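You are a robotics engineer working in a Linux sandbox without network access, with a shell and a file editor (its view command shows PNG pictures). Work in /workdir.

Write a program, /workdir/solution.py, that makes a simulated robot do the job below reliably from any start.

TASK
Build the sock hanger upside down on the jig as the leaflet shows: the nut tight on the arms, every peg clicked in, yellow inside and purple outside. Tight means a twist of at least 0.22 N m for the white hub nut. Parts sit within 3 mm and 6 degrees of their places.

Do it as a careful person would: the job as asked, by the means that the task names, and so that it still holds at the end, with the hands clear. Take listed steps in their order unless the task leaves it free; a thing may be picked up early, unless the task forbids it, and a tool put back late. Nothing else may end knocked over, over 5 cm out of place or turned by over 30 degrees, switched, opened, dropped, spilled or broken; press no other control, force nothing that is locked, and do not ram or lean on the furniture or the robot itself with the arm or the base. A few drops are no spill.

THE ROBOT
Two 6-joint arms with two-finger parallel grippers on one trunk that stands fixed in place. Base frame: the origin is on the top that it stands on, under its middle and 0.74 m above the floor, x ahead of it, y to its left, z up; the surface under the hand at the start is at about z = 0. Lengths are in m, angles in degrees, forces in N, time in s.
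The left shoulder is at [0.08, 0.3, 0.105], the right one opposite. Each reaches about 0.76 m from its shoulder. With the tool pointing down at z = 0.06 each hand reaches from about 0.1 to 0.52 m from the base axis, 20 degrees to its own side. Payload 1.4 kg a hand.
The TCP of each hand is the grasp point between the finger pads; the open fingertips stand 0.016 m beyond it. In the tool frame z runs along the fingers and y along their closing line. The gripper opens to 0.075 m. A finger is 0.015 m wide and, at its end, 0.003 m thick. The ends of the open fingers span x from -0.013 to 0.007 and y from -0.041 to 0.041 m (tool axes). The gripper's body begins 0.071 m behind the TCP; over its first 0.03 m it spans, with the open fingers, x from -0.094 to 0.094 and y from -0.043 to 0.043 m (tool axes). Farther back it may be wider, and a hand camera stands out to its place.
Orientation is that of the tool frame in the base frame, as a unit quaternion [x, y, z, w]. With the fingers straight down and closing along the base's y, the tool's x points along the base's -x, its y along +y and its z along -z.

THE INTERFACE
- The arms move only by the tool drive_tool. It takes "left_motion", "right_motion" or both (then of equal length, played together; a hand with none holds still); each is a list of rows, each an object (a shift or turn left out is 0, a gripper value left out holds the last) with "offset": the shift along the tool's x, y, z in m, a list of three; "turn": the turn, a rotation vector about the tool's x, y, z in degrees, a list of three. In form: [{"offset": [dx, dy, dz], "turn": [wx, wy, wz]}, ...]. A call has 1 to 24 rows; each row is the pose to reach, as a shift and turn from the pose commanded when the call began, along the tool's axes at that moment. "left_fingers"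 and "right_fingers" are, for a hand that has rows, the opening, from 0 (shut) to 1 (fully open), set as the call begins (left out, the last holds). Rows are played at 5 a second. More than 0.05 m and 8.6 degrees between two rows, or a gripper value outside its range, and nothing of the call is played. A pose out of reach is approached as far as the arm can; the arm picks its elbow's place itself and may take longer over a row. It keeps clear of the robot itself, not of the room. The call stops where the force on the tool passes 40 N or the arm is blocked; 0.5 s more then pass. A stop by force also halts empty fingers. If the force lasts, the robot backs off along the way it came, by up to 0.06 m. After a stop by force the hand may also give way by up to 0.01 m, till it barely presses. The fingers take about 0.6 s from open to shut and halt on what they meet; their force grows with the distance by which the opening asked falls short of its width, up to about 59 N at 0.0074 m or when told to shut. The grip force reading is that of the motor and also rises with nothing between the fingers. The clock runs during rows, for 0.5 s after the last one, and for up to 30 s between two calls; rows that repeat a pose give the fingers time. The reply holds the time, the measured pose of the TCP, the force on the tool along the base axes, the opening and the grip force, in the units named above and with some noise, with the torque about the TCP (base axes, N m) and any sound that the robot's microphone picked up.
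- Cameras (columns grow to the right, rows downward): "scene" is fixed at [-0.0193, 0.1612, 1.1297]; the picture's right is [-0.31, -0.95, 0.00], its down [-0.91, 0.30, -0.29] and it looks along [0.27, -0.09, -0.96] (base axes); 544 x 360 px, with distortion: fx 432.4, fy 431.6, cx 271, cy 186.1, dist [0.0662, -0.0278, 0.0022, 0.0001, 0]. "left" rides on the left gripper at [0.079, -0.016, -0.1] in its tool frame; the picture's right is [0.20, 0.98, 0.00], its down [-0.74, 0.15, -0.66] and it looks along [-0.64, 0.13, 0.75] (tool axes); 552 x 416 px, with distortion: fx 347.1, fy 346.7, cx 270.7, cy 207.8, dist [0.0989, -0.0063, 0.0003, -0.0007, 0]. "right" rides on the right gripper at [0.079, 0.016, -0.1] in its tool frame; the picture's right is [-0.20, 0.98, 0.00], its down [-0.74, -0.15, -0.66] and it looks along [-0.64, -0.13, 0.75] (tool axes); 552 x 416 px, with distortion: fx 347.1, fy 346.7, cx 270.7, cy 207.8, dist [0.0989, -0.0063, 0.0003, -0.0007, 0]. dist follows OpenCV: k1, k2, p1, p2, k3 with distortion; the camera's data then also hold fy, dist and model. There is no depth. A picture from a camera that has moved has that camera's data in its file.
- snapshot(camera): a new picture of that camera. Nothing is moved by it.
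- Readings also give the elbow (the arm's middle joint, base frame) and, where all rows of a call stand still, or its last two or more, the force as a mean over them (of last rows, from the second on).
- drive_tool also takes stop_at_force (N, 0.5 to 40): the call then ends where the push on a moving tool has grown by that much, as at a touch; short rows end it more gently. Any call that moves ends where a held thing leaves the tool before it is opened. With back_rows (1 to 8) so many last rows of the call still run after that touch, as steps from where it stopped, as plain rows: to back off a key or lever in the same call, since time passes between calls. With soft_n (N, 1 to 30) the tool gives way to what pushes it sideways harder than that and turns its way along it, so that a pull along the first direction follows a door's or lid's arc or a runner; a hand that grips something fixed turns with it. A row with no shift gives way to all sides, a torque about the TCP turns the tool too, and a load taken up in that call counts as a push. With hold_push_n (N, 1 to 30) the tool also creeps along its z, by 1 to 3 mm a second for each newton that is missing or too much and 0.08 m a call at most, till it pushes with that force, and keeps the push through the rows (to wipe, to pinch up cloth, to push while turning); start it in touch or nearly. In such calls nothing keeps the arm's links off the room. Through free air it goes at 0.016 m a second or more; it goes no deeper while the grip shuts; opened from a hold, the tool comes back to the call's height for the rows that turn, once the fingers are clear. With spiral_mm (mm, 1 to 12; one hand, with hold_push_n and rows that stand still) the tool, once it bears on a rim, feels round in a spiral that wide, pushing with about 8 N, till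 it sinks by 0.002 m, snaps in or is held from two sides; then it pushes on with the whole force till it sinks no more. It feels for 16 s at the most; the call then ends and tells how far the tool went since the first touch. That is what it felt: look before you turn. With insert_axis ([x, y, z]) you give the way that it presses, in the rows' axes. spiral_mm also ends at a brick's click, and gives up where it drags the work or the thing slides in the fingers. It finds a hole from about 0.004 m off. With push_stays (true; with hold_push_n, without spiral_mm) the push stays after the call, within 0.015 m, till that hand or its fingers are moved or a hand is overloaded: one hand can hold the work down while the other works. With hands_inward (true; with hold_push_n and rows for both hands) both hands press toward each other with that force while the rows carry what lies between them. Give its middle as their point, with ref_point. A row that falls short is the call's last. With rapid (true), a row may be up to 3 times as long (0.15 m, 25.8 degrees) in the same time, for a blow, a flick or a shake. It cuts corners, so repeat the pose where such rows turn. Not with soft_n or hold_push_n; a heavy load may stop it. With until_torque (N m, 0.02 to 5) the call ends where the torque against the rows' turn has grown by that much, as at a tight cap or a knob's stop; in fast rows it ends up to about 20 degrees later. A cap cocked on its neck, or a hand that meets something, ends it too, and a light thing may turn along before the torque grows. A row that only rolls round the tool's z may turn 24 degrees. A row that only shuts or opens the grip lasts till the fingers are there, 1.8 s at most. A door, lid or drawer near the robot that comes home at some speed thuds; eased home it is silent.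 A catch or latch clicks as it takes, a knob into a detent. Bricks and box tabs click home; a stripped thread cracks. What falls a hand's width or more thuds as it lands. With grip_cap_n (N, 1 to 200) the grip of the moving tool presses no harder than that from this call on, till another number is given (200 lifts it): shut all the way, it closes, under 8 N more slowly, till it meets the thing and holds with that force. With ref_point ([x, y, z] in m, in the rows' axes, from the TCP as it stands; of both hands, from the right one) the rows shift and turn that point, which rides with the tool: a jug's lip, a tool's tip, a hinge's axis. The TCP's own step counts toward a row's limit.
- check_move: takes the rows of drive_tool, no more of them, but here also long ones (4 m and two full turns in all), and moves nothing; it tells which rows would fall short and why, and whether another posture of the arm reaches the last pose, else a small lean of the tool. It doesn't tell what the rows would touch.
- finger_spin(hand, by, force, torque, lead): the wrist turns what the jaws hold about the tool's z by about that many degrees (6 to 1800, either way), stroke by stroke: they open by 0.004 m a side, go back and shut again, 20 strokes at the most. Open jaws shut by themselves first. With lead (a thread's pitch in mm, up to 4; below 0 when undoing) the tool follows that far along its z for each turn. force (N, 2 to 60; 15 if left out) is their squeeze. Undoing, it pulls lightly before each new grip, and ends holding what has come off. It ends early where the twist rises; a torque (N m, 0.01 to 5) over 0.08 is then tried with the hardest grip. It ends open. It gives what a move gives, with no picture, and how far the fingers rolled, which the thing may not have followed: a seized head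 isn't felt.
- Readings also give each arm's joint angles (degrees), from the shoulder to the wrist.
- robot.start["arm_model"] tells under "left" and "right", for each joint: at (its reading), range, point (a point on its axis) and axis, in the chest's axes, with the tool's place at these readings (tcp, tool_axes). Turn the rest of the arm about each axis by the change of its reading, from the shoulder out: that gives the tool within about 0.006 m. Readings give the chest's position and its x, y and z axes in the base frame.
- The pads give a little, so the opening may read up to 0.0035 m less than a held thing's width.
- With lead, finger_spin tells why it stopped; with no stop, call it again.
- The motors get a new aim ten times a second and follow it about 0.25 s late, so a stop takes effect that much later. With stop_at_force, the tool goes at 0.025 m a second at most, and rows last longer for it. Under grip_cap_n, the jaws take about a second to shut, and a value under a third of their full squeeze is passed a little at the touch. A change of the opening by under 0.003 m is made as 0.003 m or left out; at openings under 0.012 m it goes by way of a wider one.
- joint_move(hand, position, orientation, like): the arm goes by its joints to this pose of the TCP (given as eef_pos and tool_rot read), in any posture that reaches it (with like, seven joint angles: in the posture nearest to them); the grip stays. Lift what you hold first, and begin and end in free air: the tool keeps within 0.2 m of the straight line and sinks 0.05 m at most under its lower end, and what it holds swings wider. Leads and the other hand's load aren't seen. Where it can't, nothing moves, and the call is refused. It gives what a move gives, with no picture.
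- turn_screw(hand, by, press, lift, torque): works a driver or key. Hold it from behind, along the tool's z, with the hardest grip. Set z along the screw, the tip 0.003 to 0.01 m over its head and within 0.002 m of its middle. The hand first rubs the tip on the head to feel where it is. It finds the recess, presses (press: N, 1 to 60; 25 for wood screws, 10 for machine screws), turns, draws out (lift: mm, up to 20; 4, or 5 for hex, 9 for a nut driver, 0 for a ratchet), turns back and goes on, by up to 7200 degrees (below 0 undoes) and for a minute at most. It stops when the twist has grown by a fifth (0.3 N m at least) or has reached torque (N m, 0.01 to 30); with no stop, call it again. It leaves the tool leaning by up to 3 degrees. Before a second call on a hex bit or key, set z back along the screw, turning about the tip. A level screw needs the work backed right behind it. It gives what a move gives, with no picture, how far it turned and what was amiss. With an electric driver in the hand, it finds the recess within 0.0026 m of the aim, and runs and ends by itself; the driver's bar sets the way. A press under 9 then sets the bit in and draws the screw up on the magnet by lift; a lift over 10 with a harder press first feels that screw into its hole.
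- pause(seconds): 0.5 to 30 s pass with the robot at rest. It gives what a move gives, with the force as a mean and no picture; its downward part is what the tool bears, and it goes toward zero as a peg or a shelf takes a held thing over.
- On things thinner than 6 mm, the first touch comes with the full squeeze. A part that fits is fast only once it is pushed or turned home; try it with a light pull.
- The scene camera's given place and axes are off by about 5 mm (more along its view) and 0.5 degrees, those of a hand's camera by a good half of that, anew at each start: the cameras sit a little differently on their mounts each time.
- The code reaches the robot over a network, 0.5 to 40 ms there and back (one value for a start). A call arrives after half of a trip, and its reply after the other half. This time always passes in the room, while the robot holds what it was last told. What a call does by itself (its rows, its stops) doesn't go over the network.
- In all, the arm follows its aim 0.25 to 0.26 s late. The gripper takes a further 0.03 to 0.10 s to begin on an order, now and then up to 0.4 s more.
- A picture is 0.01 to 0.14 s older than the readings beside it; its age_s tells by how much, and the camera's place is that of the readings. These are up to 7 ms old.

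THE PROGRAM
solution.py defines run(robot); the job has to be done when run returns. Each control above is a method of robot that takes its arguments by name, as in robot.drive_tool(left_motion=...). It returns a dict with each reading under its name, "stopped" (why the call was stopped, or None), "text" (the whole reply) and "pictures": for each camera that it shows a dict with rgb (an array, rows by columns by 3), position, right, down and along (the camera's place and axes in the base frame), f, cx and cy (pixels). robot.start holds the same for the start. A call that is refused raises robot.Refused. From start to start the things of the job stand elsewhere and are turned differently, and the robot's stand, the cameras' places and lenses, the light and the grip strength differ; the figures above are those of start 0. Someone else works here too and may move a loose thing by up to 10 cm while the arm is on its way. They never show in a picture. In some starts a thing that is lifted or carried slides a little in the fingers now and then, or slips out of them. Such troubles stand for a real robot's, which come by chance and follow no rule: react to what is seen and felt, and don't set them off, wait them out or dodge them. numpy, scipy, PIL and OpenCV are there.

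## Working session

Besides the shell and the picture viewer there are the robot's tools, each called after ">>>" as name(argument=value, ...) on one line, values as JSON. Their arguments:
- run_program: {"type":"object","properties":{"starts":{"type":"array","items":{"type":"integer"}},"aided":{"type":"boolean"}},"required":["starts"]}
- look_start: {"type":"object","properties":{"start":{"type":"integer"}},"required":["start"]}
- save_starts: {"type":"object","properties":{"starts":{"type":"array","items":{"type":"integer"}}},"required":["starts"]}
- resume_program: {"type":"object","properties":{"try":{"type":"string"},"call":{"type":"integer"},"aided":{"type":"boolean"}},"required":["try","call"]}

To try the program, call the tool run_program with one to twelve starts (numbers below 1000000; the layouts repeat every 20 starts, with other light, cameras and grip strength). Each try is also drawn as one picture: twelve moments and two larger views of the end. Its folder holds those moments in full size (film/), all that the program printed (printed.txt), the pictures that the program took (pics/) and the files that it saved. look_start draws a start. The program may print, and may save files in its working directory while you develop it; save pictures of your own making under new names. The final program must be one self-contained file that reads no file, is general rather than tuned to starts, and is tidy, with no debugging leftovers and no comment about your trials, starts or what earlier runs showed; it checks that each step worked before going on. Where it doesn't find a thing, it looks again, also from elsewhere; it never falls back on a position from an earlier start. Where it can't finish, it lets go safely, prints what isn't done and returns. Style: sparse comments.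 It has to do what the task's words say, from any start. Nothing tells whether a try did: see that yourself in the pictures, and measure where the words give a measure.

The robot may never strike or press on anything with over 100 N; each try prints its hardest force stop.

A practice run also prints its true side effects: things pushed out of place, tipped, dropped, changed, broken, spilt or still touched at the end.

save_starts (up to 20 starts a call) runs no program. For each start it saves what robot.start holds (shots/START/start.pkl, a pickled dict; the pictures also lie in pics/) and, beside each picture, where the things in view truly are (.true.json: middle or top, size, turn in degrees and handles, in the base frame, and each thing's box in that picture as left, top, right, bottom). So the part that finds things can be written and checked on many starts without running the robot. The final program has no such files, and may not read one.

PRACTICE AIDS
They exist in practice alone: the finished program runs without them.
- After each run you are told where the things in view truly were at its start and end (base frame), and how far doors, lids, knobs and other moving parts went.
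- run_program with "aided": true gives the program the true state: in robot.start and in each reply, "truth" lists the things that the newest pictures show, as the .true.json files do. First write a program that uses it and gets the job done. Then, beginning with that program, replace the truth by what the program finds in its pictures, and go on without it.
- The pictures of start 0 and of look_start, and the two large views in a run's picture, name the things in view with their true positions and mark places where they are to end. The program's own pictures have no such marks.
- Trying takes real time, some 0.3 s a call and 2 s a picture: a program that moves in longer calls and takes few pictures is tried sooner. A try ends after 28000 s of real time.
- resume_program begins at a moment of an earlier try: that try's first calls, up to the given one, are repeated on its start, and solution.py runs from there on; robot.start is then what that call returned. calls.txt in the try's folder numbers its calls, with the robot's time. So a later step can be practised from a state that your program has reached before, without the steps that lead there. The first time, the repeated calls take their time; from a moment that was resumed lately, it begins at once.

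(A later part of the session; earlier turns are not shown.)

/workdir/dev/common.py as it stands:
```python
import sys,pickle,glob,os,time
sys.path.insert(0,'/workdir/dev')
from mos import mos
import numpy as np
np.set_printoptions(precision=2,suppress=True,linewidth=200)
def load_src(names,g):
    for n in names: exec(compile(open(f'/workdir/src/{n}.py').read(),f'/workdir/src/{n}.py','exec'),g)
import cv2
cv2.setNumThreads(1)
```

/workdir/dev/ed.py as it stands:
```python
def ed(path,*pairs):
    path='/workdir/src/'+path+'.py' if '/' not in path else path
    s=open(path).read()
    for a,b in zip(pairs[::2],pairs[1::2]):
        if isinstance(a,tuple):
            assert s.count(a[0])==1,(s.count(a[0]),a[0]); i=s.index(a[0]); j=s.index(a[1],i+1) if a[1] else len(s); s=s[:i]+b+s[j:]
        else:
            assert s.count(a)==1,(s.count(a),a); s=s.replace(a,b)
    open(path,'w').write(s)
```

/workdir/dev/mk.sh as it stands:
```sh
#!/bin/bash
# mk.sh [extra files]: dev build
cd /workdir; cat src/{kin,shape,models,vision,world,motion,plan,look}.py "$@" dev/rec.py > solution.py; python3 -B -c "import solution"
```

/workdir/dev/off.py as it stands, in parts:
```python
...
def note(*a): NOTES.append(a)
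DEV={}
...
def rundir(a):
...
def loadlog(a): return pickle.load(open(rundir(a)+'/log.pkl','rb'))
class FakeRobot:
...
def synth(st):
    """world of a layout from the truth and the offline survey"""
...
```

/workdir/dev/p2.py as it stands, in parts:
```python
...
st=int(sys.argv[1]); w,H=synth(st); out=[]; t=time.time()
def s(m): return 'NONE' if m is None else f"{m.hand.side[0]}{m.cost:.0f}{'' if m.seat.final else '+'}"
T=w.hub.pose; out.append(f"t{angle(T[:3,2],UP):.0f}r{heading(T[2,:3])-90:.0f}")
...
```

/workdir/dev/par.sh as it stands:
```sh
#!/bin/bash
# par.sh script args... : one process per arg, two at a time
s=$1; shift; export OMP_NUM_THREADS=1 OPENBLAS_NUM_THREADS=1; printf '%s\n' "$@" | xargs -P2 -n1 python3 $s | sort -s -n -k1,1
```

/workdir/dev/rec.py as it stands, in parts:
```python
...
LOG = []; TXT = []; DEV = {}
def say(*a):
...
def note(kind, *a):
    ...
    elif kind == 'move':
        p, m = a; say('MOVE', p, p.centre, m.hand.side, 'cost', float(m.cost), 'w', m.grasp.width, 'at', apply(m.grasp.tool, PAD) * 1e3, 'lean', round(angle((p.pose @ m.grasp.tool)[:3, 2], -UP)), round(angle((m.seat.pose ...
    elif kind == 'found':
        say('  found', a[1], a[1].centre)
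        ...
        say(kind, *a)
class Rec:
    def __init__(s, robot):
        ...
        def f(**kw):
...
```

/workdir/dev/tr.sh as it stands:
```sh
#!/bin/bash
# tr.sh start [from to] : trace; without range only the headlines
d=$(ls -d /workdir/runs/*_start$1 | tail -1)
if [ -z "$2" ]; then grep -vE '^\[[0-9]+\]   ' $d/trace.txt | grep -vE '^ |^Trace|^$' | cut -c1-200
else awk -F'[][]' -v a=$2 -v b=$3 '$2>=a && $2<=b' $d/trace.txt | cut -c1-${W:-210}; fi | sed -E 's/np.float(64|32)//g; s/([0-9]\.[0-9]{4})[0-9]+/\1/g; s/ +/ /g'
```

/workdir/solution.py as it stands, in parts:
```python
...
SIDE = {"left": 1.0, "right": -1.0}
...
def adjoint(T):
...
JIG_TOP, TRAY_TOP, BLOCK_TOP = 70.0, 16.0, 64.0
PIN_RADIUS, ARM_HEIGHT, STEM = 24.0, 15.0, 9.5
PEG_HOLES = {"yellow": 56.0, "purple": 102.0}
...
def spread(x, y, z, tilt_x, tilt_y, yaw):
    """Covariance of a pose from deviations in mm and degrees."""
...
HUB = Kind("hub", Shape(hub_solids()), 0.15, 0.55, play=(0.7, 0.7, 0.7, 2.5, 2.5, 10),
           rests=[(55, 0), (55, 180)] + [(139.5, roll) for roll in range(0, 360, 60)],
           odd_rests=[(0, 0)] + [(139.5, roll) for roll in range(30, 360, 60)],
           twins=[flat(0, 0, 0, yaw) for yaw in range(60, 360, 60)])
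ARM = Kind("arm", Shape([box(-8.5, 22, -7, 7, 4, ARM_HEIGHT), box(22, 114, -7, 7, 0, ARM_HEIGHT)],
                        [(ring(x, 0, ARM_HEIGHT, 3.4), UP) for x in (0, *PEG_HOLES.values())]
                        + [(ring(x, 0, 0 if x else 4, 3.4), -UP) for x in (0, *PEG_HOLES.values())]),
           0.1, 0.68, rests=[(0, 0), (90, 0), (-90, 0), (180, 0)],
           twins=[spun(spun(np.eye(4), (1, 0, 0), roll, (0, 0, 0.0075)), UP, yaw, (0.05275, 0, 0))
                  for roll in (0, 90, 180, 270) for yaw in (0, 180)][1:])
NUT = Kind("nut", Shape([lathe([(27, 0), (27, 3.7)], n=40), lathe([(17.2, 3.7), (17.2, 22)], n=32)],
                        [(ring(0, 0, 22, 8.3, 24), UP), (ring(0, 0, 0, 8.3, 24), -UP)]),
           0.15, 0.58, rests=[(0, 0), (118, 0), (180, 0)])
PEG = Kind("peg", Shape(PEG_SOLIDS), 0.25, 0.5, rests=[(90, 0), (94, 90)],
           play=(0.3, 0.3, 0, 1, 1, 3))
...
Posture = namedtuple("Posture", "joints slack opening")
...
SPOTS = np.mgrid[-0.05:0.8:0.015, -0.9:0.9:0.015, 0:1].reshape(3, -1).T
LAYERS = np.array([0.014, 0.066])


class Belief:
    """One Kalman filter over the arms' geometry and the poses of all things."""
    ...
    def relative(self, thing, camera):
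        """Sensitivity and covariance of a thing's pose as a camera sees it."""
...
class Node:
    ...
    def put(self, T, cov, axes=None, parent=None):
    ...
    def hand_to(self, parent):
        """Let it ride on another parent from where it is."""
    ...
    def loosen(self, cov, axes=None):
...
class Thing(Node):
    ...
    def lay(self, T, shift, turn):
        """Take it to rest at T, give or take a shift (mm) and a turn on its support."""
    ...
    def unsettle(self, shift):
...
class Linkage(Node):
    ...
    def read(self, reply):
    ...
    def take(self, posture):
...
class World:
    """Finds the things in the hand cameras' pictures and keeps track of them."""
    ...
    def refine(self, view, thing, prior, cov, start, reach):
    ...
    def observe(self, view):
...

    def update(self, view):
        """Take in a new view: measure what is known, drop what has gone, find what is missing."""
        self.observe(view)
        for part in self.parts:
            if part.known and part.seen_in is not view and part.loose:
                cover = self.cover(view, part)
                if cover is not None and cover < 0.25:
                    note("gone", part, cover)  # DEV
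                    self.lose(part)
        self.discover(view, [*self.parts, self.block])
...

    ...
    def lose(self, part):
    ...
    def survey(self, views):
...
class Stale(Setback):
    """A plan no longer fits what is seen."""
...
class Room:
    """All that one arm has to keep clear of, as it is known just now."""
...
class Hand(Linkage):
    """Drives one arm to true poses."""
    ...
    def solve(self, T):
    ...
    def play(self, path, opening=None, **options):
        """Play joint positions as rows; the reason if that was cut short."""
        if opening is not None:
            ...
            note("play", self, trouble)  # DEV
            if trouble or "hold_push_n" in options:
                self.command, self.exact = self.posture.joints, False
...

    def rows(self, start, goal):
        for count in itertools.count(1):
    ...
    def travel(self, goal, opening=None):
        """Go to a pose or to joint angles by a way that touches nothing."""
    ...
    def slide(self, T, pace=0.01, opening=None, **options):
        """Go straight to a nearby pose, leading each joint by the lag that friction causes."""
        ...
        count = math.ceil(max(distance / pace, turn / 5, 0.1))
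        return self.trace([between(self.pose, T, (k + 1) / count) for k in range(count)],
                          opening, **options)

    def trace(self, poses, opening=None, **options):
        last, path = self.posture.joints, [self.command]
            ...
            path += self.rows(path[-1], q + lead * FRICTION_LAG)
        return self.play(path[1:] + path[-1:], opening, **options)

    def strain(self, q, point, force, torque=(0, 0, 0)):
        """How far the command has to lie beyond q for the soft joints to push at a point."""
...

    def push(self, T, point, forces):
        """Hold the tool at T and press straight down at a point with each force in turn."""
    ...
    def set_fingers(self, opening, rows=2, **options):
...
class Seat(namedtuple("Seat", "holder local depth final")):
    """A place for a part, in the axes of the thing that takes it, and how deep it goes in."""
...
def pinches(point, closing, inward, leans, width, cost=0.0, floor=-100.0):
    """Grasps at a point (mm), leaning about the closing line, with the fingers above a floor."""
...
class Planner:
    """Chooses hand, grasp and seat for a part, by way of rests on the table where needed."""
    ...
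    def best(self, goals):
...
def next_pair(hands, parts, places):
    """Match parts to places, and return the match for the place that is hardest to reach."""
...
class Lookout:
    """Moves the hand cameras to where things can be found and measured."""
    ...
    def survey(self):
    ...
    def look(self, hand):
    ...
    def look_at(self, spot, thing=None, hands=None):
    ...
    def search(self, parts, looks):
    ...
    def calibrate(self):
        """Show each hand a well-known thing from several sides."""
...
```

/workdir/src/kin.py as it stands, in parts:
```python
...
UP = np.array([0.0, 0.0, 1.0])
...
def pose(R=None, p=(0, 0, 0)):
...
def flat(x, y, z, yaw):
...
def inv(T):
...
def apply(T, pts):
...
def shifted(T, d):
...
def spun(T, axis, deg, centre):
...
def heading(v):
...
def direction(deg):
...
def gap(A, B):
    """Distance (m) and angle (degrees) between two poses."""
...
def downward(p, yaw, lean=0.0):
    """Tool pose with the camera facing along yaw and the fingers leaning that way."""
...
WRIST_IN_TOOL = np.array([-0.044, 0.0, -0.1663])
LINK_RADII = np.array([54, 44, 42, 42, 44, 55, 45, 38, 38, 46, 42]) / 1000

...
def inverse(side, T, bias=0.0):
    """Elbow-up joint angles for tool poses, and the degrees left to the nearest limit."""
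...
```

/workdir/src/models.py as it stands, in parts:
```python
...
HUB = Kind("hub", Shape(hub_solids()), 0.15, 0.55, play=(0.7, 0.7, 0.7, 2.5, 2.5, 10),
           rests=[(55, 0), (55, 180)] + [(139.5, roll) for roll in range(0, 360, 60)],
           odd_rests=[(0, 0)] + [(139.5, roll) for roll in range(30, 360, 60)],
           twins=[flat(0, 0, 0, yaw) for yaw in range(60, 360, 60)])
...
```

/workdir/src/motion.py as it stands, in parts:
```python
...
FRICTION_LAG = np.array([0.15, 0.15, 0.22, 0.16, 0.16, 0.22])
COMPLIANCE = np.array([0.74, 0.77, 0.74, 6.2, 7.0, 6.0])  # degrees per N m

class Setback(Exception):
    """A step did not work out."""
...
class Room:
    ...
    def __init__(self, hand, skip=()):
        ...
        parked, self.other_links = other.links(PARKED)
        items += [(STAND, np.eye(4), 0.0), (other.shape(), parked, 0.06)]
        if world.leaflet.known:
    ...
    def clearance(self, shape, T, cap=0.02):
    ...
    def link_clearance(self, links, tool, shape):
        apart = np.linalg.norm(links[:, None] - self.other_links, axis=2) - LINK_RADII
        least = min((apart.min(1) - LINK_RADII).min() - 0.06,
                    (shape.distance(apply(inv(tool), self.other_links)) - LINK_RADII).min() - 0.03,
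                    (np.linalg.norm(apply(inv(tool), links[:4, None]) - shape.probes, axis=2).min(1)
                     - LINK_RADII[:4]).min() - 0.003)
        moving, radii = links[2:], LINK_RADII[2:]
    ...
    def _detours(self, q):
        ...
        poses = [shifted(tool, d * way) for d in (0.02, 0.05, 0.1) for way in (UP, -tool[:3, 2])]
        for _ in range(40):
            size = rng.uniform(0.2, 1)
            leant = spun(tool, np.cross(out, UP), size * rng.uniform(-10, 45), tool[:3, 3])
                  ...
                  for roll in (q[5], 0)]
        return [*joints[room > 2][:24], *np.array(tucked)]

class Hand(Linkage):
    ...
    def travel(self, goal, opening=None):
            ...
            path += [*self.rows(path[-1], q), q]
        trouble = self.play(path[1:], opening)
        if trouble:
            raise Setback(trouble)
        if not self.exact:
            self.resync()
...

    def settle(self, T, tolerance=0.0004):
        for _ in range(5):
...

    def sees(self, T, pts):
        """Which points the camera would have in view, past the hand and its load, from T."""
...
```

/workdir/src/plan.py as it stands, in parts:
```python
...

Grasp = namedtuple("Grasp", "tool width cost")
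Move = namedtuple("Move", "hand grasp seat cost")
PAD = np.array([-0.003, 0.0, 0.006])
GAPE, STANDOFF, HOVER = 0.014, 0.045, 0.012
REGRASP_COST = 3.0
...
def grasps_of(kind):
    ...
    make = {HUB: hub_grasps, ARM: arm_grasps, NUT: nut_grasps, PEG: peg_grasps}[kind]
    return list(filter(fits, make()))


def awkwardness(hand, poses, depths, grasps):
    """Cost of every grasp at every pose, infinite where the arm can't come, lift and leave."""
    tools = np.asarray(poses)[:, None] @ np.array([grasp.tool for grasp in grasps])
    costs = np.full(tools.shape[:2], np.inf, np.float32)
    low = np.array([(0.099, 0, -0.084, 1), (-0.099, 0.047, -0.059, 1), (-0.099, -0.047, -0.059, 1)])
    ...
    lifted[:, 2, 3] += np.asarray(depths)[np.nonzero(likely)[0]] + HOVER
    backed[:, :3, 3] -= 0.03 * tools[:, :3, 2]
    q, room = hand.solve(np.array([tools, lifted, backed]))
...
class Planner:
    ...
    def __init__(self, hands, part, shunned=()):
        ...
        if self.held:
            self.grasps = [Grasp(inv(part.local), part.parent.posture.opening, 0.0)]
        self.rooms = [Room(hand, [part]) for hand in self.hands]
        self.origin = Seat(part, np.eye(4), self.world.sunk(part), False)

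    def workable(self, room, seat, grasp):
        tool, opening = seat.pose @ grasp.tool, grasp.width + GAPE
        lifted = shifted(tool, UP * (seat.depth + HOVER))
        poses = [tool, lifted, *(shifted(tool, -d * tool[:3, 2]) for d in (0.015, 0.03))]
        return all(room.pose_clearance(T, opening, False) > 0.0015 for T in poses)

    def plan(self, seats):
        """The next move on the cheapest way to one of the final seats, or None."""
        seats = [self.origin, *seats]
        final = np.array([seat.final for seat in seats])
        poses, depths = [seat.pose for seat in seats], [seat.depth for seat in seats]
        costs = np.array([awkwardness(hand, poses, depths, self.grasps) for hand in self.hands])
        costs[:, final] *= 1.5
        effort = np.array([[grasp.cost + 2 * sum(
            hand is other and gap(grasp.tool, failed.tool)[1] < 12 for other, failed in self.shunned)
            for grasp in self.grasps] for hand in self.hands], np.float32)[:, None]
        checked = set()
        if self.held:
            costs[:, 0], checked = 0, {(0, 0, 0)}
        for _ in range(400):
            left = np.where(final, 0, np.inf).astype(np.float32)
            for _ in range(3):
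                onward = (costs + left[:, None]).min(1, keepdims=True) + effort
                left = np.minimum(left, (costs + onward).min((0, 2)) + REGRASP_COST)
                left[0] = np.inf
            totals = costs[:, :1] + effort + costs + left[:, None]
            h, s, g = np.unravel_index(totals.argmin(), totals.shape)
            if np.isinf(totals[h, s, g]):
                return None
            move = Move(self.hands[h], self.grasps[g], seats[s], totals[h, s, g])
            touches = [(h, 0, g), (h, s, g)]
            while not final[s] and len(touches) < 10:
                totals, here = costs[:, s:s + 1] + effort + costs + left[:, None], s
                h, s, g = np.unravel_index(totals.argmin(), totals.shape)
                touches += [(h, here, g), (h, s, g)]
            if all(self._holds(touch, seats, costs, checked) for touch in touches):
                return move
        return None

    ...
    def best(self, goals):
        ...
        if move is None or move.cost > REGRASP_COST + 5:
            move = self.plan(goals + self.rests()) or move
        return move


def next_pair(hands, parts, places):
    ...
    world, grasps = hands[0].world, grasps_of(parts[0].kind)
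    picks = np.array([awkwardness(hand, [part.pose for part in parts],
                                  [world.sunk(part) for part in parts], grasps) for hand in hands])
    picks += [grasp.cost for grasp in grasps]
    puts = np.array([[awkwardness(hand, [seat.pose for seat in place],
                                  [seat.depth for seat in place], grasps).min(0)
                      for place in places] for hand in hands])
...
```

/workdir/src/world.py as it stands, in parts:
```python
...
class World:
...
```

```bash
cd /workdir/dev && python3 - <<'E'
from ed import ed
ed('models','''rests=[(55, 0), (55, 180)] + [(139.5, roll) for roll in range(0, 360, 60)],
           odd_rests=[(0, 0)] + [(139.5, roll) for roll in range(30, 360, 60)],''','''rests=[(55, 10), (55, 170)] + [(139.5, roll) for roll in range(30, 360, 60)],
           odd_rests=[(0, 0)],''')
ed('kin','LINK_RADII = np.array([54, 44, 42,','LINK_RADII = np.array([49, 42, 42,')
ed('motion',"(other.shape(), parked, 0.06)","(other.shape(), parked, 0.04)",
"(apart.min(1) - LINK_RADII).min() - 0.06,","(apart.min(1) - LINK_RADII).min() - 0.02,",
"- LINK_RADII).min() - 0.03,","- LINK_RADII).min() - 0.01,","LINK_RADII[:4]).min() - 0.003)","LINK_RADII[:4]).min())",
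'''        for _ in range(40):
''','''        poses += [shifted(tool, 0.045 * direction(yaw) + z * UP)
                  for yaw in range(0, 360, 60) for z in (0.01, 0.1)]
        for _ in range(60):
''',"joints[room > 2][:24]","joints[room > 2][:36]",
('    def settle(self','    def sees('),'''    def settle(self, T, tolerance=0.0006):
        """Shake the joints about a pose, ever less, so that friction leaves them in the middle."""
        for attempt in range(4):
            q = self.joints_for(T)
            self.insist(self.play(self.rows(self.command, q) + list(q + SHAKE * (1 + attempt / 3))))
            note("settle", (T - self.pose)[:3, 3] * 1000)  # DEV
            if np.linalg.norm((T - self.pose)[:3, 3] * (1, 1, 0.3)) < tolerance:
                break

    @staticmethod
    def insist(trouble):
        if trouble:
            raise Setback(trouble)

''','''        trouble = self.play(path[1:], opening)
        if trouble:
            raise Setback(trouble)
''','''        self.insist(self.play(path[1:], opening))
''','''COMPLIANCE =''','''SHAKE = np.outer(np.linspace(0.6, 0, 10) * (-1) ** np.arange(10), (1, 1, -1, 1, -1, 1))
COMPLIANCE =''')
ed('plan','Grasp = namedtuple("Grasp", "tool width cost")','Grasp = namedtuple("Grasp", "tool width cost entry opening", defaults=(None, None))',
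'''    return list(filter(fits, make()))


def awkwardness(hand, poses, depths, grasps):
    """Cost of every grasp at every pose, infinite where the arm can't come, lift and leave."""
    tools = np.asarray(poses)[:, None] @ np.array([grasp.tool for grasp in grasps])
''','''    return [grasp._replace(entry=grasp.tool, opening=grasp.width + GAPE)
            for grasp in make() if fits(grasp)]


def awkwardness(hand, poses, depths, tools):
    """Cost of every grasp at every pose, infinite where the arm can't come, lift and leave."""
    tools = np.asarray(poses)[:, None] @ np.asarray(tools)
''',
('''            self.grasps = [Grasp(inv(part.local)''','''        self.rooms ='''),'''            tool, width = inv(part.local), part.parent.posture.opening
            self.grasps = [Grasp(tool, width, 0.0, tool, width)]
''',
('    def workable(','    def plan('),'''    def workable(self, room, seat, grasp):
        tool, opening = seat.pose @ grasp.tool, grasp.width + LET_GO
        if seat is self.origin:
            tool, opening = seat.pose @ grasp.entry, grasp.opening
        lifted = shifted(tool, UP * (seat.depth + HOVER))
        poses = [tool, lifted, *(shifted(tool, -d * tool[:3, 2]) for d in (STANDOFF / 2, STANDOFF))]
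        margin = -0.001 if self.held else 0.0015
        return all(room.pose_clearance(T, opening, False) > margin for T in poses)

    def skewed(self, count=8000):
        """Grasps that come at the part askew, so that it turns into line as the fingers shut."""
        T, rng, shape = self.part.pose, self.world.rng, self.part.kind.shape
        plain = [grasp for grasp in self.grasps if (T @ grasp.tool)[2, 2] < -0.4]
        plain = [plain[k] for k in rng.integers(len(plain), size=count)]
        skews = rng.uniform(-1, 1, (count, 7)) * rng.uniform(0.1, 1, (count, 1)) ** 0.5
        grasps = []
        for grasp, (yaw, sway, lean, x, y, z, gape) in zip(plain, skews):
            tool = grasp.tool @ spun(np.eye(4), (0, 1, 0), 6 * lean, PAD)
            entry, pivot = T @ tool, apply(T @ tool, (0, 0, 0.01))
            entry = spun(entry, np.cross(entry[:3, 1], UP), 25 * sway, pivot)
            entry = spun(entry, UP, 50 * yaw, pivot)
            out = pose(None, (0.004 * x, 0, -0.005 * abs(z)))
            cost = grasp.cost / 2 + 2 + 2 * (yaw ** 2 + 2 * sway ** 2 + z ** 2)
            grasps.append(Grasp(tool @ out, grasp.width, cost,
                                inv(T) @ entry @ out @ flat(0, 0.008 * y, 0, 0),
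                                min(grasp.opening + 0.03 * abs(yaw) + 0.006 * gape, 0.075)))
        found = []
        for hand, room in zip(self.hands, self.rooms):
            costs = awkwardness(hand, [T], [self.origin.depth], [g.entry for g in grasps])[0]
            costs += [grasp.cost for grasp in grasps]
            usable = (grasps[k] for k in np.argsort(costs)[:min(np.isfinite(costs).sum(), 1500)]
                      if hand.shape(grasps[k].opening - 0.002).clearance(
                          apply(inv(grasps[k].entry), shape.probes), 0.01) > 0.002
                      and self.workable(room, self.origin, grasps[k]))
            found += itertools.islice(usable, 25)
        return found

''',
'''        costs = np.array([awkwardness(hand, poses, depths, self.grasps) for hand in self.hands])
''','''        tools, _, _, entries, _ = zip(*self.grasps)
        costs = np.array([np.vstack([awkwardness(hand, poses[:1], depths, entries),
                                     awkwardness(hand, poses[1:], depths[1:], tools)])
                          for hand in self.hands])
''',"gap(grasp.tool, failed.tool)[1] < 12 for other, failed in self.shunned)","gap(grasp.entry, bad.entry)[1] < 12 for other, bad in self.shunned)",
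"GAPE, STANDOFF, HOVER = 0.014, 0.045, 0.012","GAPE, LET_GO, STANDOFF, HOVER = 0.014, 0.01, 0.03, 0.012","backed[:, :3, 3] -= 0.03 *","backed[:, :3, 3] -= STANDOFF *",
'''            move = self.plan(goals + self.rests()) or move
        return move
''','''            seats = goals + self.rests()
            move = self.plan(seats) or move
            if not self.held and (move is None or len(self.shunned) > 1):
                self.grasps = self.grasps + self.skewed()
                move = self.plan(seats) or move
        return move
''',
'''    picks = np.array([awkwardness(hand, [part.pose for part in parts],
                                  [world.sunk(part) for part in parts], grasps) for hand in hands])''',
'''    tools = [grasp.tool for grasp in grasps]
    picks = np.array([awkwardness(hand, [part.pose for part in parts],
                                  [world.sunk(part) for part in parts], tools) for hand in hands])''',
"[seat.depth for seat in place], grasps)","[seat.depth for seat in place], tools)")
ed('/workdir/dev/p2.py',"{'' if m.seat.final else '+'}","{'' if m.seat.final else '+'}{'' if m.grasp.entry is m.grasp.tool else 'S'}")
E
cd ..; dev/par.sh dev/p2.py 0 3 5 6 8 9 12 13 16 19 | cut -d'|' -f1-3
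```

```text
0 5s t54r-169 hub r3 | arms l2 l2 l1 l1 l2 l3 | nut l4S 
3 2s t0r-110 hub r6 | arms l2 l2 l1 l2 l6S l2 | nut l1 
5 2s t0r-37 hub r2 | arms l9+ l2 l1 l2 l3 l2 | nut r2 
6 4s t139r-30 hub l17+ | arms l2 NONE[0.77 0.27] l2 l2 l4 NONE[0.68 0.3 ] | nut l2 
8 4s t139r-270 hub r17+ | arms l5S l5 l1 l2 l2 l1 | nut l1 
9 6s t140r90 hub r18+ | arms NONE[0.78 0.35] l13+S l4 l2 NONE[0.72 0.23] l3 | nut l2 
12 5s t139r90 hub l16+ | arms l2 l2 l2 l2 l7S l2 | nut r5+ 
13 2s t55r-10 hub r4 | arms l2 NONE[0.48 0.5 ] l2 l2 l2 l2 | nut r4 
16 7s t55r-170 hub r4 | arms l1 l2 l5S l2 l2 l6S | nut r5+ 
19 7s t4r-1 hub r2 | arms l2 l6+ l10+S l2 l6S l8+ | nut r4 
```

```bash
cd /workdir && cat >> dev/off.py <<'E'
def topmap(w,s=700,extra=()):
    im=np.full((int(1.0*s),int(1.3*s),3),255,np.uint8); px=lambda p:np.int32(np.stack([(.75-p[...,1])*s,(.92-p[...,0])*s],-1))
    for y in (-.3,.3):
        for r in (.042,.4,.5,.6,.7): cv2.circle(im,px(np.array([.06,y])).tolist(),int(r*s),(200,200,200),1)
    for sh,T in [(t.kind.shape,t.pose) for t in w.present()]+list(extra):
        for so in sh.solids: cv2.polylines(im,[cv2.convexHull(px(apply(T,so.reshape(-1,3))))],True,(0,0,0),1)
    return im
E
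python3 - <<'E'
import sys; sys.path.insert(0,'dev')
from off import *
ims=[]
for st in (6,9):
    w,H=synth(st); ims.append(topmap(w,550))
    print([(a.centre[:2].round(3).tolist(),round(heading(a.pose[:3,0]))) for a in w.arms])
mos(ims,'v/a.png',2)
for lean in (45,50,55,60,65,70,75):
    print(lean,[max(r for r in np.arange(.4,.8,.005) if inverse('left',downward((.06+r,.3,.005),0,lean)@flat(0,0,0,roll)@pose(None,(0,0,-.016)))[1]>4).round(3) for roll in (0,45,90,114)])
E
```

```text
[([0.678, 0.3], -154), ([0.773, 0.269], -128), ([0.28, 0.284], 26), ([0.333, 0.415], 124), ([0.63, 0.403], -35), ([0.539, 0.552], 26)]
[([0.622, 0.308], 139), ([0.725, 0.23], -141), ([0.782, 0.352], 55), ([0.338, 0.5], 108), ([0.648, 0.49], -110), ([0.537, 0.585], 167)]
45 [np.float64(0.67), np.float64(0.68), np.float64(0.705), np.float64(0.72)]
50 [np.float64(0.69), np.float64(0.7), np.float64(0.725), np.float64(0.735)]
55 [np.float64(0.71), np.float64(0.72), np.float64(0.74), np.float64(0.75)]
60 [np.float64(0.73), np.float64(0.735), np.float64(0.75), np.float64(0.76)]
65 [np.float64(0.745), np.float64(0.75), np.float64(0.765), np.float64(0.77)]
70 [np.float64(0.76), np.float64(0.76), np.float64(0.77), np.float64(0.775)]
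75 [np.float64(0.77), np.float64(0.77), np.float64(0.78), np.float64(0.78)]
```

View /workdir/v/a.png

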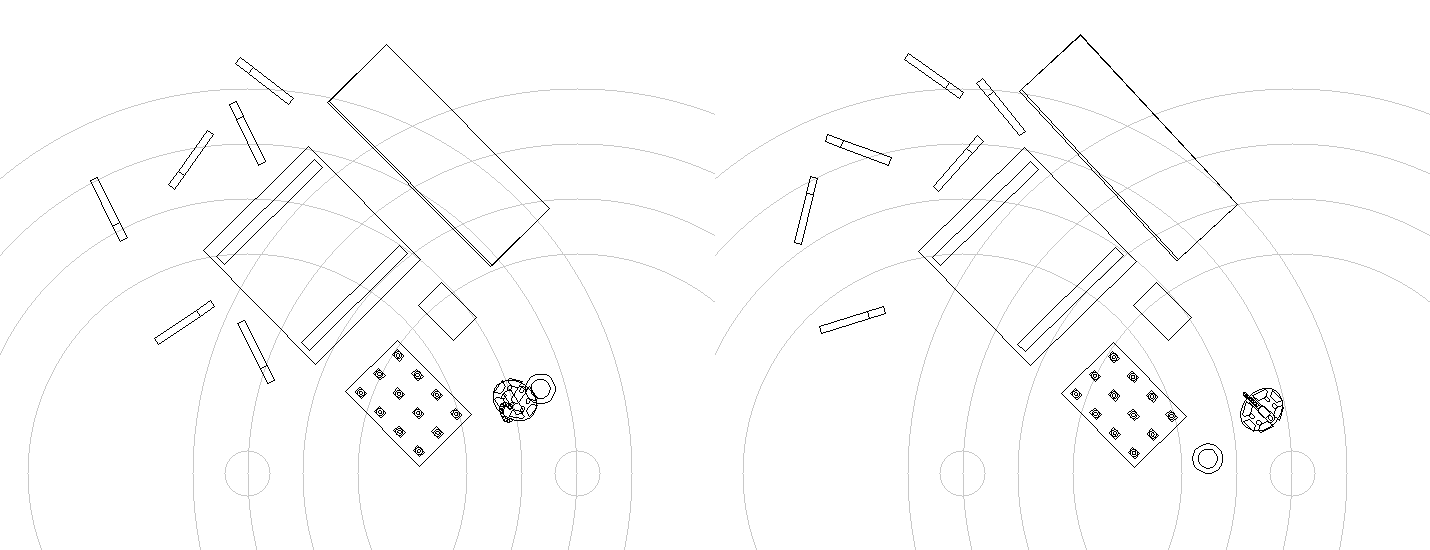

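```bash
cd /workdir && cat > src/task.py <<'E'


# ----------------------------------------------------------------- the job

GRIP_PLAY = spread(0.6, 0.3, 0.6, 1, 2, 1)
SEAT_PLAY = {HUB: spread(0.4, 0.4, 0.1, 0.2, 0.2, 1), ARM: spread(0.4, 0.4, 0.1, 0.4, 0.2, 1.5),
             NUT: spread(0.3, 0.3, 3, 1, 1, 1), PEG: spread(0.3, 0.3, 0.2, 1, 1, 3)}
PECKS = [0.001 * r * direction(137.5 * k) for k, r in enumerate((0, 0, 1, 1.2, 1.5, 1.8, 2.1, 2.4))]
NUT_START, PITCH = 0.038, 0.003
FULL_GRIP, LIGHT_GRIP = 200, 6


class Builder:
    def __init__(self, robot):
        self.world = World(Belief())
        self.hands = left, right = [Hand(robot, self.world, side) for side in SIDE]
        left.other, right.other = right, left
        self.lookout = Lookout(self.world, self.hands)
        self.look = self.lookout.look

    def sight(self, thing, hands=None, spot=None):
        """Measure a thing from close by."""
        for _ in range(3):
            aim = (thing.centre + thing.top) / 2 if spot is None else spot
            view = self.lookout.look_at(aim, thing, hands)
            if not thing.known:
                raise Stale(f"the {thing} has gone")
            if view and thing.seen_in is view:
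                return True
        return False

    def pick(self, part, hand, grasp):
        world, planned = self.world, part.pose

        def tool(back):
            if not part.known or (np.array(gap(part.pose, planned)) > (0.008, 6)).any():
                raise Stale(f"the {part} lies otherwise than thought")
            return part.pose @ grasp.entry @ pose(None, (0, 0, -back))

        if not (part.parent or self.sight(part, [hand])):
            world.lose(part)
        hand.travel(tool(STANDOFF), grasp.opening)
        self.look(hand)
        hand.settle(tool(0.018), 0.0015)
        self.look(hand)
        goal, rise = tool(0), world.sunk(part) + HOVER
        try:
            hand.slide(goal, 0.005)
            hand.settle(goal, 0.002)
            if gap(hand.pose, goal)[0] > 0.004:
                raise Setback(f"the fingers did not get round the {part}")
            hand.set_fingers(grasp.width + 0.004)
            width = hand.set_fingers(0.0, rows=4, grip_cap_n=FULL_GRIP)
            note("gripped", part, width, grasp.width, gap(hand.pose, goal))  # DEV
            if not -0.004 < width - grasp.width < 0.002:
                raise Setback(f"the grip on the {part} failed")
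        except Setback:
            hand.set_fingers(grasp.opening)
            part.unsettle(4)
            hand.slide(goal @ pose(None, (0, 0, -STANDOFF)))
            raise
        world.former_places.append(part.centre)
        part.hand_to(hand)
        part.loosen(GRIP_PLAY, hand.pose)
        if grasp.entry is not grasp.tool:
            part.put(hand.pose @ inv(grasp.tool), SLIP, hand.pose, hand)
        hand.load, part.mounted = part, False
        hand.slide(shifted(hand.pose, UP * rise), 0.005)
        self.look(hand)

    def set_down(self, part, hand, seat):
        def tool(height):
            return shifted(seat.pose, aside + height * UP) @ inv(part.local)

        def miss():
            return part.pose[:3, 3] - seat.pose[:3, 3]

        aside = PECKS[0]
        hand.travel(tool(seat.depth + HOVER))
        self.look(hand)
        for aside in PECKS:
            hand.slide(tool(seat.depth + 0.005))
            self.look(hand)
            hand.settle(tool(seat.depth + 0.003))
            note("above", miss() * 1000)  # DEV
            hand.slide(tool(0), 0.003)
            if not seat.depth:
                break
            hand.push(tool(0), part.pose[:3, 3], [1, 2, 3, 3, 3, 3, 3, 2, 1, 1], shake=1.0)
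            self.look(hand)
            note("down", miss() * 1000)  # DEV
            if miss()[2] < (0.0055 if part.kind is PEG else 0.003):
                break
            hand.slide(shifted(hand.pose, UP * 0.004))
        else:
            hand.slide(tool(seat.depth + HOVER))
            raise Setback(f"the {part} does not go in")
        if part.kind is PEG and seat.final:
            self.click(hand, tool(0), seat)
        if part.kind is NUT and seat.final:
            self.swing(hand, -self.leeway(hand, hand.pose, -1))
        self.release(hand, seat.holder)
        note("seated", part, miss() * 1000, gap(seat.pose, part.pose)[1])  # DEV
        if seat.depth:
            part.put(seat.pose, SEAT_PLAY[part.kind], parent=seat.holder)
            part.mounted = seat.final
        else:
            part.lay(seat.pose, 5, 6)

    def click(self, hand, T, seat):
        for force in (6, 10, 15, 20, 25, 30):
            hand.push(T, seat.pose[:3, 3], [force] * 2)
            note("press", force, (hand.load.pose - seat.pose)[:3, 3] * 1000)  # DEV
        hand.push(T, seat.pose[:3, 3], [20, 10, 3, 1, 1])
        self.look(hand)
        note("down", (hand.load.pose - seat.pose)[:3, 3] * 1000)  # DEV

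    def release(self, hand, holder):
        part, hand.load = hand.load, None
        part.hand_to(holder)
        part.loosen(spread(1, 1, 1, 2, 2, 2))
        part.mounted = True
        hand.set_fingers(hand.posture.opening + LET_GO)
        hand.slide(hand.pose @ pose(None, (0, 0, -STANDOFF)), 0.006)
        self.look(hand)
        part.mounted = False

    def about_stud(self, T, deg):
        hub = self.world.hub.pose
        return shifted(spun(T, hub[:3, 2], deg, hub[:3, 3]), UP * PITCH * min(deg, 0) / 360)

    def leeway(self, hand, T, sense):
        """How many degrees the tool can swing from T about the stud."""
        room = Room(hand, [self.world.nut, self.world.hub])
        for deg in range(0, 220, 10):
            U = self.about_stud(T, sense * (deg + 10))
            if hand.solve(U)[1] < 5 or room.pose_clearance(U, 0.046, False) < 0.002:
                return deg
        return 220

    def swing(self, hand, deg, start=None, push=1.5, **options):
        start = hand.pose if start is None else start
        poses = [self.about_stud(start, a) for a in np.linspace(0, deg, int(abs(deg) / 7) + 2)[1:]]
        return hand.push(poses, self.world.nut.centre, [push] * len(poses), **options)

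    def stroke_plan(self):
        """The hand, start pose and sweep of the longest turning stroke."""
        hub, options = self.world.hub.pose, []
        height = (inv(hub) @ self.world.nut.pose)[2, 3]
        yaws = np.arange(360, -360, -10)
        for hand, lean in itertools.product(self.hands, range(-40, 41, 10)):
            grasp = next(pinches((0, 0, 0), direction(90), -UP, [lean], 34.4, floor=8))
            tools = np.array([hub @ flat(0, 0, height, yaw) @ grasp.tool for yaw in yaws])
            fine = (hand.solve(tools)[1] > 6) & (hand.solve(tools @ flat(0, 0, -STANDOFF, 0))[1] > 2)
            for k in np.flatnonzero(fine[1:37] & ~fine[:36]) + 1:
                sweep = self.leeway(hand, tools[k], -1)
                options.append((sweep - 2 * abs(lean), hand, tools[k], sweep))
        return max(options, key=lambda option: option[0])[1:]

    def screw(self):
        nut, hub = self.world.nut, self.world.hub
        hand, start, sweep = self.stroke_plan()
        grip = inv(nut.pose) @ start
        hand.travel(start @ flat(0, 0, -STANDOFF, 0), 0.046)
        self.look(hand)
        for _ in range(20):
            hand.slide(nut.pose @ grip, 0.005)
            hand.settle(nut.pose @ grip, 0.001)
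            hand.set_fingers(0.0, rows=4, grip_cap_n=LIGHT_GRIP)
            self.swing(hand, -sweep, nut.pose @ grip)
            torque = hand.reply[f"{hand.side}_moment"]
            hand.set_fingers(0.046)
            self.swing(hand, sweep, self.about_stud(nut.pose @ grip, -sweep), 0)
            nut.loosen(spread(0.1, 0.1, 2, 0, 0, 0))
            self.look(hand)
            note("stroke", sweep, torque, (inv(hub.pose) @ nut.pose)[:3, 3] * 1000)  # DEV
            if (inv(hub.pose) @ nut.pose)[2, 3] < 0.0165:
                break

    def install(self, part, seats, shunned):
        """Bring a part to one of the seats, putting it down on the way as often as needed."""
        for _ in range(8):
            self.lookout.search([part], 8)
            if not part.known:
                raise Setback(f"the {part} was not found")
            move = Planner(self.hands, part, shunned).best(seats)
            if move is None:
                raise Setback(f"the {part} can't be reached")
            note("move", part, move)  # DEV
            try:
                if move.hand.load:
                    self.set_down(part, move.hand, move.seat)
                else:
                    self.pick(part, move.hand, move.grasp)
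            except Stale as stale:
                note("stale", stale)  # DEV
            except Setback:
                shunned.append((move.hand, move.grasp))
                raise
            if part.mounted:
                return

    def fill(self, parts, places):
        """Fill each place, a list of equally good seats, with one of the parts."""
        shunned, failures = {part: [] for part in parts}, 0
        while True:
            free = [part for part in parts if not part.mounted]
            empty = [place for place in places if not any(
                part.mounted and gap(part.pose, place[0].pose)[0] < 0.01 for part in parts)]
            if not free:
                return
            try:
                self.lookout.search(free, 6)
                free = [hand.load for hand in self.hands if hand.load] or [
                    part for part in free if part.known]
                if not free:
                    raise Setback(f"the {parts[0]} was not found")
                part, seats = next_pair(self.hands, free, empty)
                self.install(part, seats, shunned[part])
            except Setback as setback:
                note("setback", setback)  # DEV
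                failures += 1
                if failures > 2:
                    raise

    def build(self):
        world = self.world
        self.lookout.survey()
        self.lookout.calibrate()
        top = JIG_TOP / 1000
        self.fill([world.hub], [[Seat(world.jig, flat(0, 0, top, yaw), 0.058, True)
                                 for yaw in (0, 180)]])
        self.fill(world.arms, [
            [Seat(world.hub, flat(*direction(yaw) * PIN_RADIUS / 1000, yaw), 0.009, True)]
            for yaw in range(0, 360, 60)])
        self.fill([world.nut], [[Seat(world.hub, flat(0, 0, NUT_START, yaw), 0.003, True)
                                 for yaw in range(0, 360, 15)]])
        note("mark")  # DEV
        if world.nut.local[2, 3] > 0.0165:
            self.screw()
        for colour, x in PEG_HOLES.items():
            self.fill([peg for peg in world.pegs if peg.colour == colour], [
                [Seat(arm, flat(x / 1000, 0, ARM_HEIGHT / 1000, yaw), STEM / 1000, True)
                 for yaw in (0, 180)] for arm in world.arms])


def run(robot):
    builder = Builder(robot)
    DEV["builder"] = builder  # DEV
    builder.build()
E
cd dev && python3 - <<'E'
from ed import ed
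ed('motion',('    def push(self','    def settle('),'''    def push(self, poses, point, forces, shake=0.0, **options):
        """Go through the poses, or stay at one, pressing straight down with each force in turn."""
        path = [self.command]
        for k, T in enumerate(np.broadcast_to(poses, (len(forces), 4, 4))):
            q = self.joints_for(T) + shake * SHAKE[min(k, len(SHAKE) - 1)]
            path += self.rows(path[-1], q + self.strain(q, point, -forces[k] * UP))
        self.play(path[1:], **options)

''',
'''            self.insist(self.play(self.rows(self.command, q) + list(q + SHAKE * (1 + attempt / 3))))''','''            self.play(self.rows(self.command, q) + list(q + SHAKE * (1 + attempt / 3)))''',
('    @staticmethod\n    def insist','    def sees('),'','self.insist(self.play(path[1:], opening))','self.play(path[1:], opening)',
'''Play joint positions as rows; the reason if that was cut short.''','''Play joint positions as rows.''',
('''            if trouble or "hold_push_n" in options:''','''    def rows('''),'''            if trouble:
                self.command, self.exact = self.posture.joints, False
            if self.load and self.posture.opening < 0.002:
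                trouble = f"the {self.load} slipped out"
                self.world.lose(self.load)
                self.load = None
            if trouble:
                raise Setback(trouble)

''',"        return self.trace([between","        self.trace([between","                          opening, **options)\n\n    def trace","                   opening, **options)\n\n    def trace","        return self.play(path[1:] + path[-1:]","        self.play(path[1:] + path[-1:]")
ed('world','''        self.observe(view)
        for part in self.parts:
''','''        for part in self.parts:
            if part.parent is view.hand:
                self.check_slip(view, part)
        self.observe(view)
        for part in self.parts:
''','''    def update(self, view):''','''    def check_slip(self, view, part):
        """Start afresh on a held part's pose where another one explains the view better."""
        T, tool = part.pose, view.hand.pose
        cov, A = self.belief.relative(part, view.hand.camera)[1], adjoint(inv(T) @ tool)
        stay, _ = self.refine(view, part, T, cov, T, 3)
        slid, _ = self.refine(view, part, T, cov + A @ SLIP @ A.T, T, 25)
        if stay and slid and slid.score > stay.score + 0.05:
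            note("slip", stay.score, slid.score, slid.step * 1000)  # DEV
            part.put(slid.pose, SLIP / 4, tool, view.hand)

    def update(self, view):''','''LAYERS = np.array([0.014, 0.066])
''','''LAYERS = np.array([0.014, 0.066])
SLIP = spread(3, 0.5, 3, 2, 8, 2)
''')
ed('/workdir/dev/rec.py',"        p, m = a; say('MOVE',","        dump(); p, m = a; say('PUT ' if m.hand.load else 'PICK',",
"    elif kind == 'found':","""    elif kind == 'mark':
        dump(); say('MARK')
    elif kind == 'settle':
        TXT[-1] += f' settle {a[0]}'
    elif kind == 'setback':
        dump(); say('SETBACK', a[0], [f.name for f in traceback.extract_tb(a[0].__traceback__)][1:])
    elif kind == 'found':""",
"class Rec:","""ATTRS = 'local errors posture command exact mounted clearest share last_place'.split()
def dump():
    b = DEV['builder']; w = b.world; N = w.belief.nodes; ix = lambda n: None if n is None else N.index(n)
    LOG[-1]['dump'] = zlib.compress(pickle.dumps(dict(cov=w.belief.cov, former=w.former_places, traces={k: np.float16(v) for k, v in w.traces.items()}, nodes=[({a: tuple(getattr(n, a)) if a == 'posture' else getattr(n, a) for a in ATTRS if hasattr(n, a)}, ix(n.parent), ix(getattr(n, 'load', None))) for n in N])))
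def undump(b, blob):
    D = pickle.loads(zlib.decompress(blob)); w = b.world; N = w.belief.nodes; w.former_places = D['former']; w.traces = {k: np.float64(v) for k, v in D['traces'].items()}
    for n, (A, p, l) in zip(N, D['nodes']):
        for a, v in A.items(): setattr(n, a, Posture(*v) if a == 'posture' else v)
        n.parent = None if p is None else N[p]
        if l is not None: n.load = N[l]
    for h in b.hands: h.take(h.posture)
    w.belief.cov = D['cov']
RESUME = None
if RESUME:
    Lookout.survey = lambda s: undump(DEV['builder'], __import__('base64').b64decode(RESUME)); Lookout.calibrate = lambda s: None
class Rec:""")
open('/workdir/dev/off.py','a').write('''def builder(L,k):
    """the Builder as dumped after call k"""
    import zlib; src=open('/workdir/dev/rec.py').read(); g=dict(globals(),zlib=zlib); exec(src[src.index('def undump'):src.index('RESUME = ')],g)
    r=next(x['r'] for x in L[k::-1] if 'r' in x and 'left_eef_pos' in x['r']); b=Builder(FakeRobot(r)); g['undump'](b,L[k]['dump']); return b
''')
open('/workdir/dev/res.py','w').write('''# res.py start call: put that dump into the built solution.py for resume_program
from off import *
import base64
L=loadlog(sys.argv[1]); s=open('/workdir/solution.py').read()
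open('/workdir/solution.py','w').write(s.replace('RESUME = None','RESUME = '+repr(base64.b64encode(L[int(sys.argv[2])]['dump'])))); print(rundir(sys.argv[1]))
''')
E
cd .. && dev/mk.sh src/task.py; head -5 runs/013_start5/calls.txt | cut -c1-150;  tail -2 runs/013_start5/calls.txt | cut -c1-150
```

```text
1 2.0 s drive_tool
2 2.8 s joint_move
3 4.7 s drive_tool
4 5.4 s joint_move
5 8.0 s drive_tool
145 229.5 s drive_tool
146 229.5 s snapshot
```

>>> run_program(starts=[2], aided=true)

```text
start 2: the program ran to its end; ended at 673 s after 389 calls; force stops 0; side effects: dryer arm is still touched; picture: runs/016_start2/film.png
truly, at the start (base frame, m): hanger hub middle [0.495, -0.245, 0.056], turned -90.0 degrees; hanger arm middle [0.245, 0.248, 0.008], turned 80.0 degrees; hanger arm middle [0.215, 0.014, 0.008], turned -140.0 degrees; hanger arm middle [0.438, 0.224, 0.008], turned 135.0 degrees; hanger arm middle [0.353, 0.213, 0.008], turned 80.0 degrees; hanger arm middle [0.443, 0.415, 0.008], turned 16.0 degrees; hanger arm middle [0.573, 0.316, 0.008], turned -111.0 degrees; white hub nut middle [0.459, -0.44, 0.011], turned 70.0 degrees; yellow hanger peg middle [0.277, -0.24, 0.037], turned -90.0 degrees; yellow hanger peg middle [0.325, -0.29, 0.037], turned -90.0 degrees; yellow hanger peg middle [0.277, -0.34, 0.037], turned -90.0 degrees; yellow hanger peg middle [0.325, -0.39, 0.037], turned -90.0 degrees; yellow hanger peg middle [0.373, -0.29, 0.037], turned -90.0 degrees; yellow hanger peg middle [0.373, -0.34, 0.037], turned -90.0 degrees; purple hanger peg middle [0.277, -0.29, 0.037], turned -90.0 degrees; purple hanger peg middle [0.277, -0.39, 0.037], turned -90.0 degrees
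truly, at the end (base frame, m): hanger hub middle [0.39, 0.0, 0.065], turned -90.0 degrees; hanger arm middle [0.447, 0.032, 0.101], turned 31.0 degrees; hanger arm middle [0.39, -0.077, 0.079], turned -88.0 degrees; hanger arm middle [0.512, 0.186, 0.008], turned 135.0 degrees; hanger arm middle [0.353, 0.213, 0.008], turned 80.0 degrees; hanger arm middle [0.443, 0.415, 0.008], turned 16.0 degrees; hanger arm middle [0.573, 0.316, 0.008], turned -111.0 degrees; white hub nut middle [0.459, -0.44, 0.011], turned 70.0 degrees; yellow hanger peg middle [0.277, -0.24, 0.037], turned -90.0 degrees; yellow hanger peg middle [0.325, -0.29, 0.037], turned -90.0 degrees; yellow hanger peg middle [0.277, -0.34, 0.037], turned -90.0 degrees; yellow hanger peg middle [0.325, -0.39, 0.037], turned -90.0 degrees; yellow hanger peg middle [0.373, -0.29, 0.037], turned -90.0 degrees; yellow hanger peg middle [0.373, -0.34, 0.037], turned -90.0 degrees; purple hanger peg middle [0.277, -0.29, 0.037], turned -90.0 degrees; purple hanger peg middle [0.277, -0.39, 0.037], turned -90.0 degrees
EXC Setback('the arm does not go in') ['fill', 'install', 'set_down']
cpu 48
```

```bash
cd /workdir && dev/tr.sh 2 | head -110 | cut -c1-150
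```

```text
[50] tray 0.7145
[50] leaflet 12.1 5.86
[59] gone arm 0.0073
[72] PICK hub [ 0.5 -0.25 0.06] right cost 2.036 w 0.0155 at [ 0. 0. 28.] lean 20 20 to [ 0.39 -0. 0.07] tilt 0 0 True cpu 33
[76] stale the hub lies otherwise than thought
[76] PICK hub [ 0.5 -0.24 0.06] right cost 2.041 w 0.0155 at [ 0. 0. 28.] lean 20 20 to [ 0.39 -0. 0.07] tilt 0 0 True cpu 33
[86] gripped hub 0.0146 0.0155 ((0.0006), 0.1488)
[88] PUT hub [ 0.49 -0.25 0.12] right cost 1.224 w 0.0146 at [-0.06 0.17 27.19] lean 20 20 to [ 0.39 -0. 0.07] tilt 0 0 True cpu 34
[96] above [-0.18 -0.67 59.44]
[99] down [-0.01 -0.5 1.1 ]
[102] seated hub [ 0. -0.17 1.27] 0.1049
[102] PICK arm [0.22 0.01 0.01] right cost 2.899 w 0.014 at [76. 0. 14.95] lean 20 20 to [ 0.39 -0.02 0.07] tilt 0 0 True cpu 35
[112] gripped arm 0.0132 0.014 ((0.0008), 0.0813)
[114] PUT arm [0.22 0.01 0.02] right cost 1.264 w 0.0132 at [77.44 -0.18 15.01] lean 20 20 to [ 0.39 -0.02 0.07] tilt 0 0 True cpu 35
[116] slip 0.4966 0.8033 [ 1.67 0.87 -11.83 8.65 -108.72 -8.82]
[122] above [-0.96 -0.84 10.35]
[125] down [-0.44 -0.48 -0.65]
[128] seated arm [-0.56 0.17 -0.67] 0.3446
[128] PICK arm [0.25 0.25 0.01] right cost 2.303 w 0.014 at [40. 0. 15.67] lean 30 30 to [0.41 0.01 0.07] tilt 0 0 True cpu 37
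[138] gripped arm 0.0133 0.014 ((0.0004), 0.1535)
[140] PUT arm [0.25 0.25 0.02] right cost 1.349 w 0.0133 at [39.14 0.02 15.16] lean 30 30 to [0.41 0.01 0.07] tilt 1 0 True cpu 38
[142] slip 0.3236 0.6737 [ -0.31 0.34 1.85 -4.22 79.36 -13.39]
[144] slip 0.546 0.7045 [ 8.73 -4.33 -2.45 -226.08 -2.61 0.14]
[148] above [ 2.06 -0.81 10.7 ]
[151] down [ 3.01 -0.38 4.7 ]
[158] above [ 2. 0.32 12.84]
[161] down [3.09 1.21 5.33]
[168] above [ 2.28 -0.26 11.95]
[171] down [ 3.16 -0.22 4.55]
[178] above [ 1.89 0.6 11.87]
[181] down [2.75 2.14 5.71]
[188] above [ 1.53 0.68 12.27]
[191] down [2.32 2.03 5.61]
[198] above [ 2.6 -1.26 10.49]
[201] down [ 4.23 -0.93 4.3 ]
[208] above [ 0.71 2.06 11.11]
[211] down [1.75 3.52 5.87]
[218] above [ 2.54 -1.32 12.15]
[221] down [ 3.24 -0.6 4.4 ]
[223] SETBACK the arm does not go in ['install', 'set_down']
[223] PUT arm [0.46 0.04 0.1 ] right cost 1.857 w 0.0132 at [29.43 0.16 19.39] lean 37 36 to [0.41 0.01 0.07] tilt 1 0 True cpu 42
[231] above [ 2.27 0.18 11.63]
[234] down [2.36 1.5 5.46]
[241] above [ 2.09 -0.08 12.85]
[244] down [ 3.1 -0.39 4.31]
[251] above [ 3. -0.62 12.34]
[254] down [2.53 1.89 5.39]
[261] above [ 1.66 0.62 11.94]
[264] down [3.28 1.58 5.31]
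[271] above [ 1.75 0.89 11.93]
[274] down [2.51 1.93 5.47]
[281] above [ 2.68 -0.75 10.92]
[284] down [ 4.03 -0.83 4.28]
[291] above [ 0.38 2.36 11.8 ]
[294] down [2.41 3.16 5.56]
[301] above [ 2.28 -1.03 13.17]
[304] down [ 3.1 -0.71 4.3 ]
[306] SETBACK the arm does not go in ['install', 'set_down']
[306] PUT arm [0.46 0.04 0.1 ] right cost 3.857 w 0.0132 at [29.43 0.16 19.39] lean 37 36 to [0.41 0.01 0.07] tilt 1 0 True cpu 45
[314] above [ 2.13 0.71 11.9 ]
[317] slip 0.3639 0.4612 [ -3.51 2.8 2.88 128.1 16.53 -8.1 ]
[317] down [-1.81 2.26 8.17]
[324] above [-1.57 -0.58 11.06]
[327] down [ 0.32 -0.21 6.62]
[334] above [-0.63 -1.86 10.59]
[337] slip 0.4749 0.5976 [ -2.32 -0.62 -1.78 -8. -20.19 3.61]
[337] down [-0.5 -2.68 4.58]
[340] slip 0.5311 0.7153 [ 6.37 -2.69 -0.07 -132.57 13.94 6.21]
[344] above [ 1.83 1.85 12.91]
[347] down [2.78 3.39 6.16]
[354] above [ 1.79 1.3 12.33]
[357] slip 0.3714 0.4861 [ 0.57 2.83 1.57 74.76 14.6 -22.26]
[357] down [1.45 4.74 7.33]
[364] above [ 3.41 0.39 11.82]
[367] down [4.15 1.22 5.92]
[374] above [ 1.85 3.12 13.42]
[377] down [2.26 4.56 7.55]
[384] above [ 3.13 0.54 14.34]
[387] down [4.27 0.75 6.02]
[389] SETBACK the arm does not go in ['install', 'set_down']
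[389] Traceback (most recent call last):
<run_path>.Setback: the arm does not go in
```

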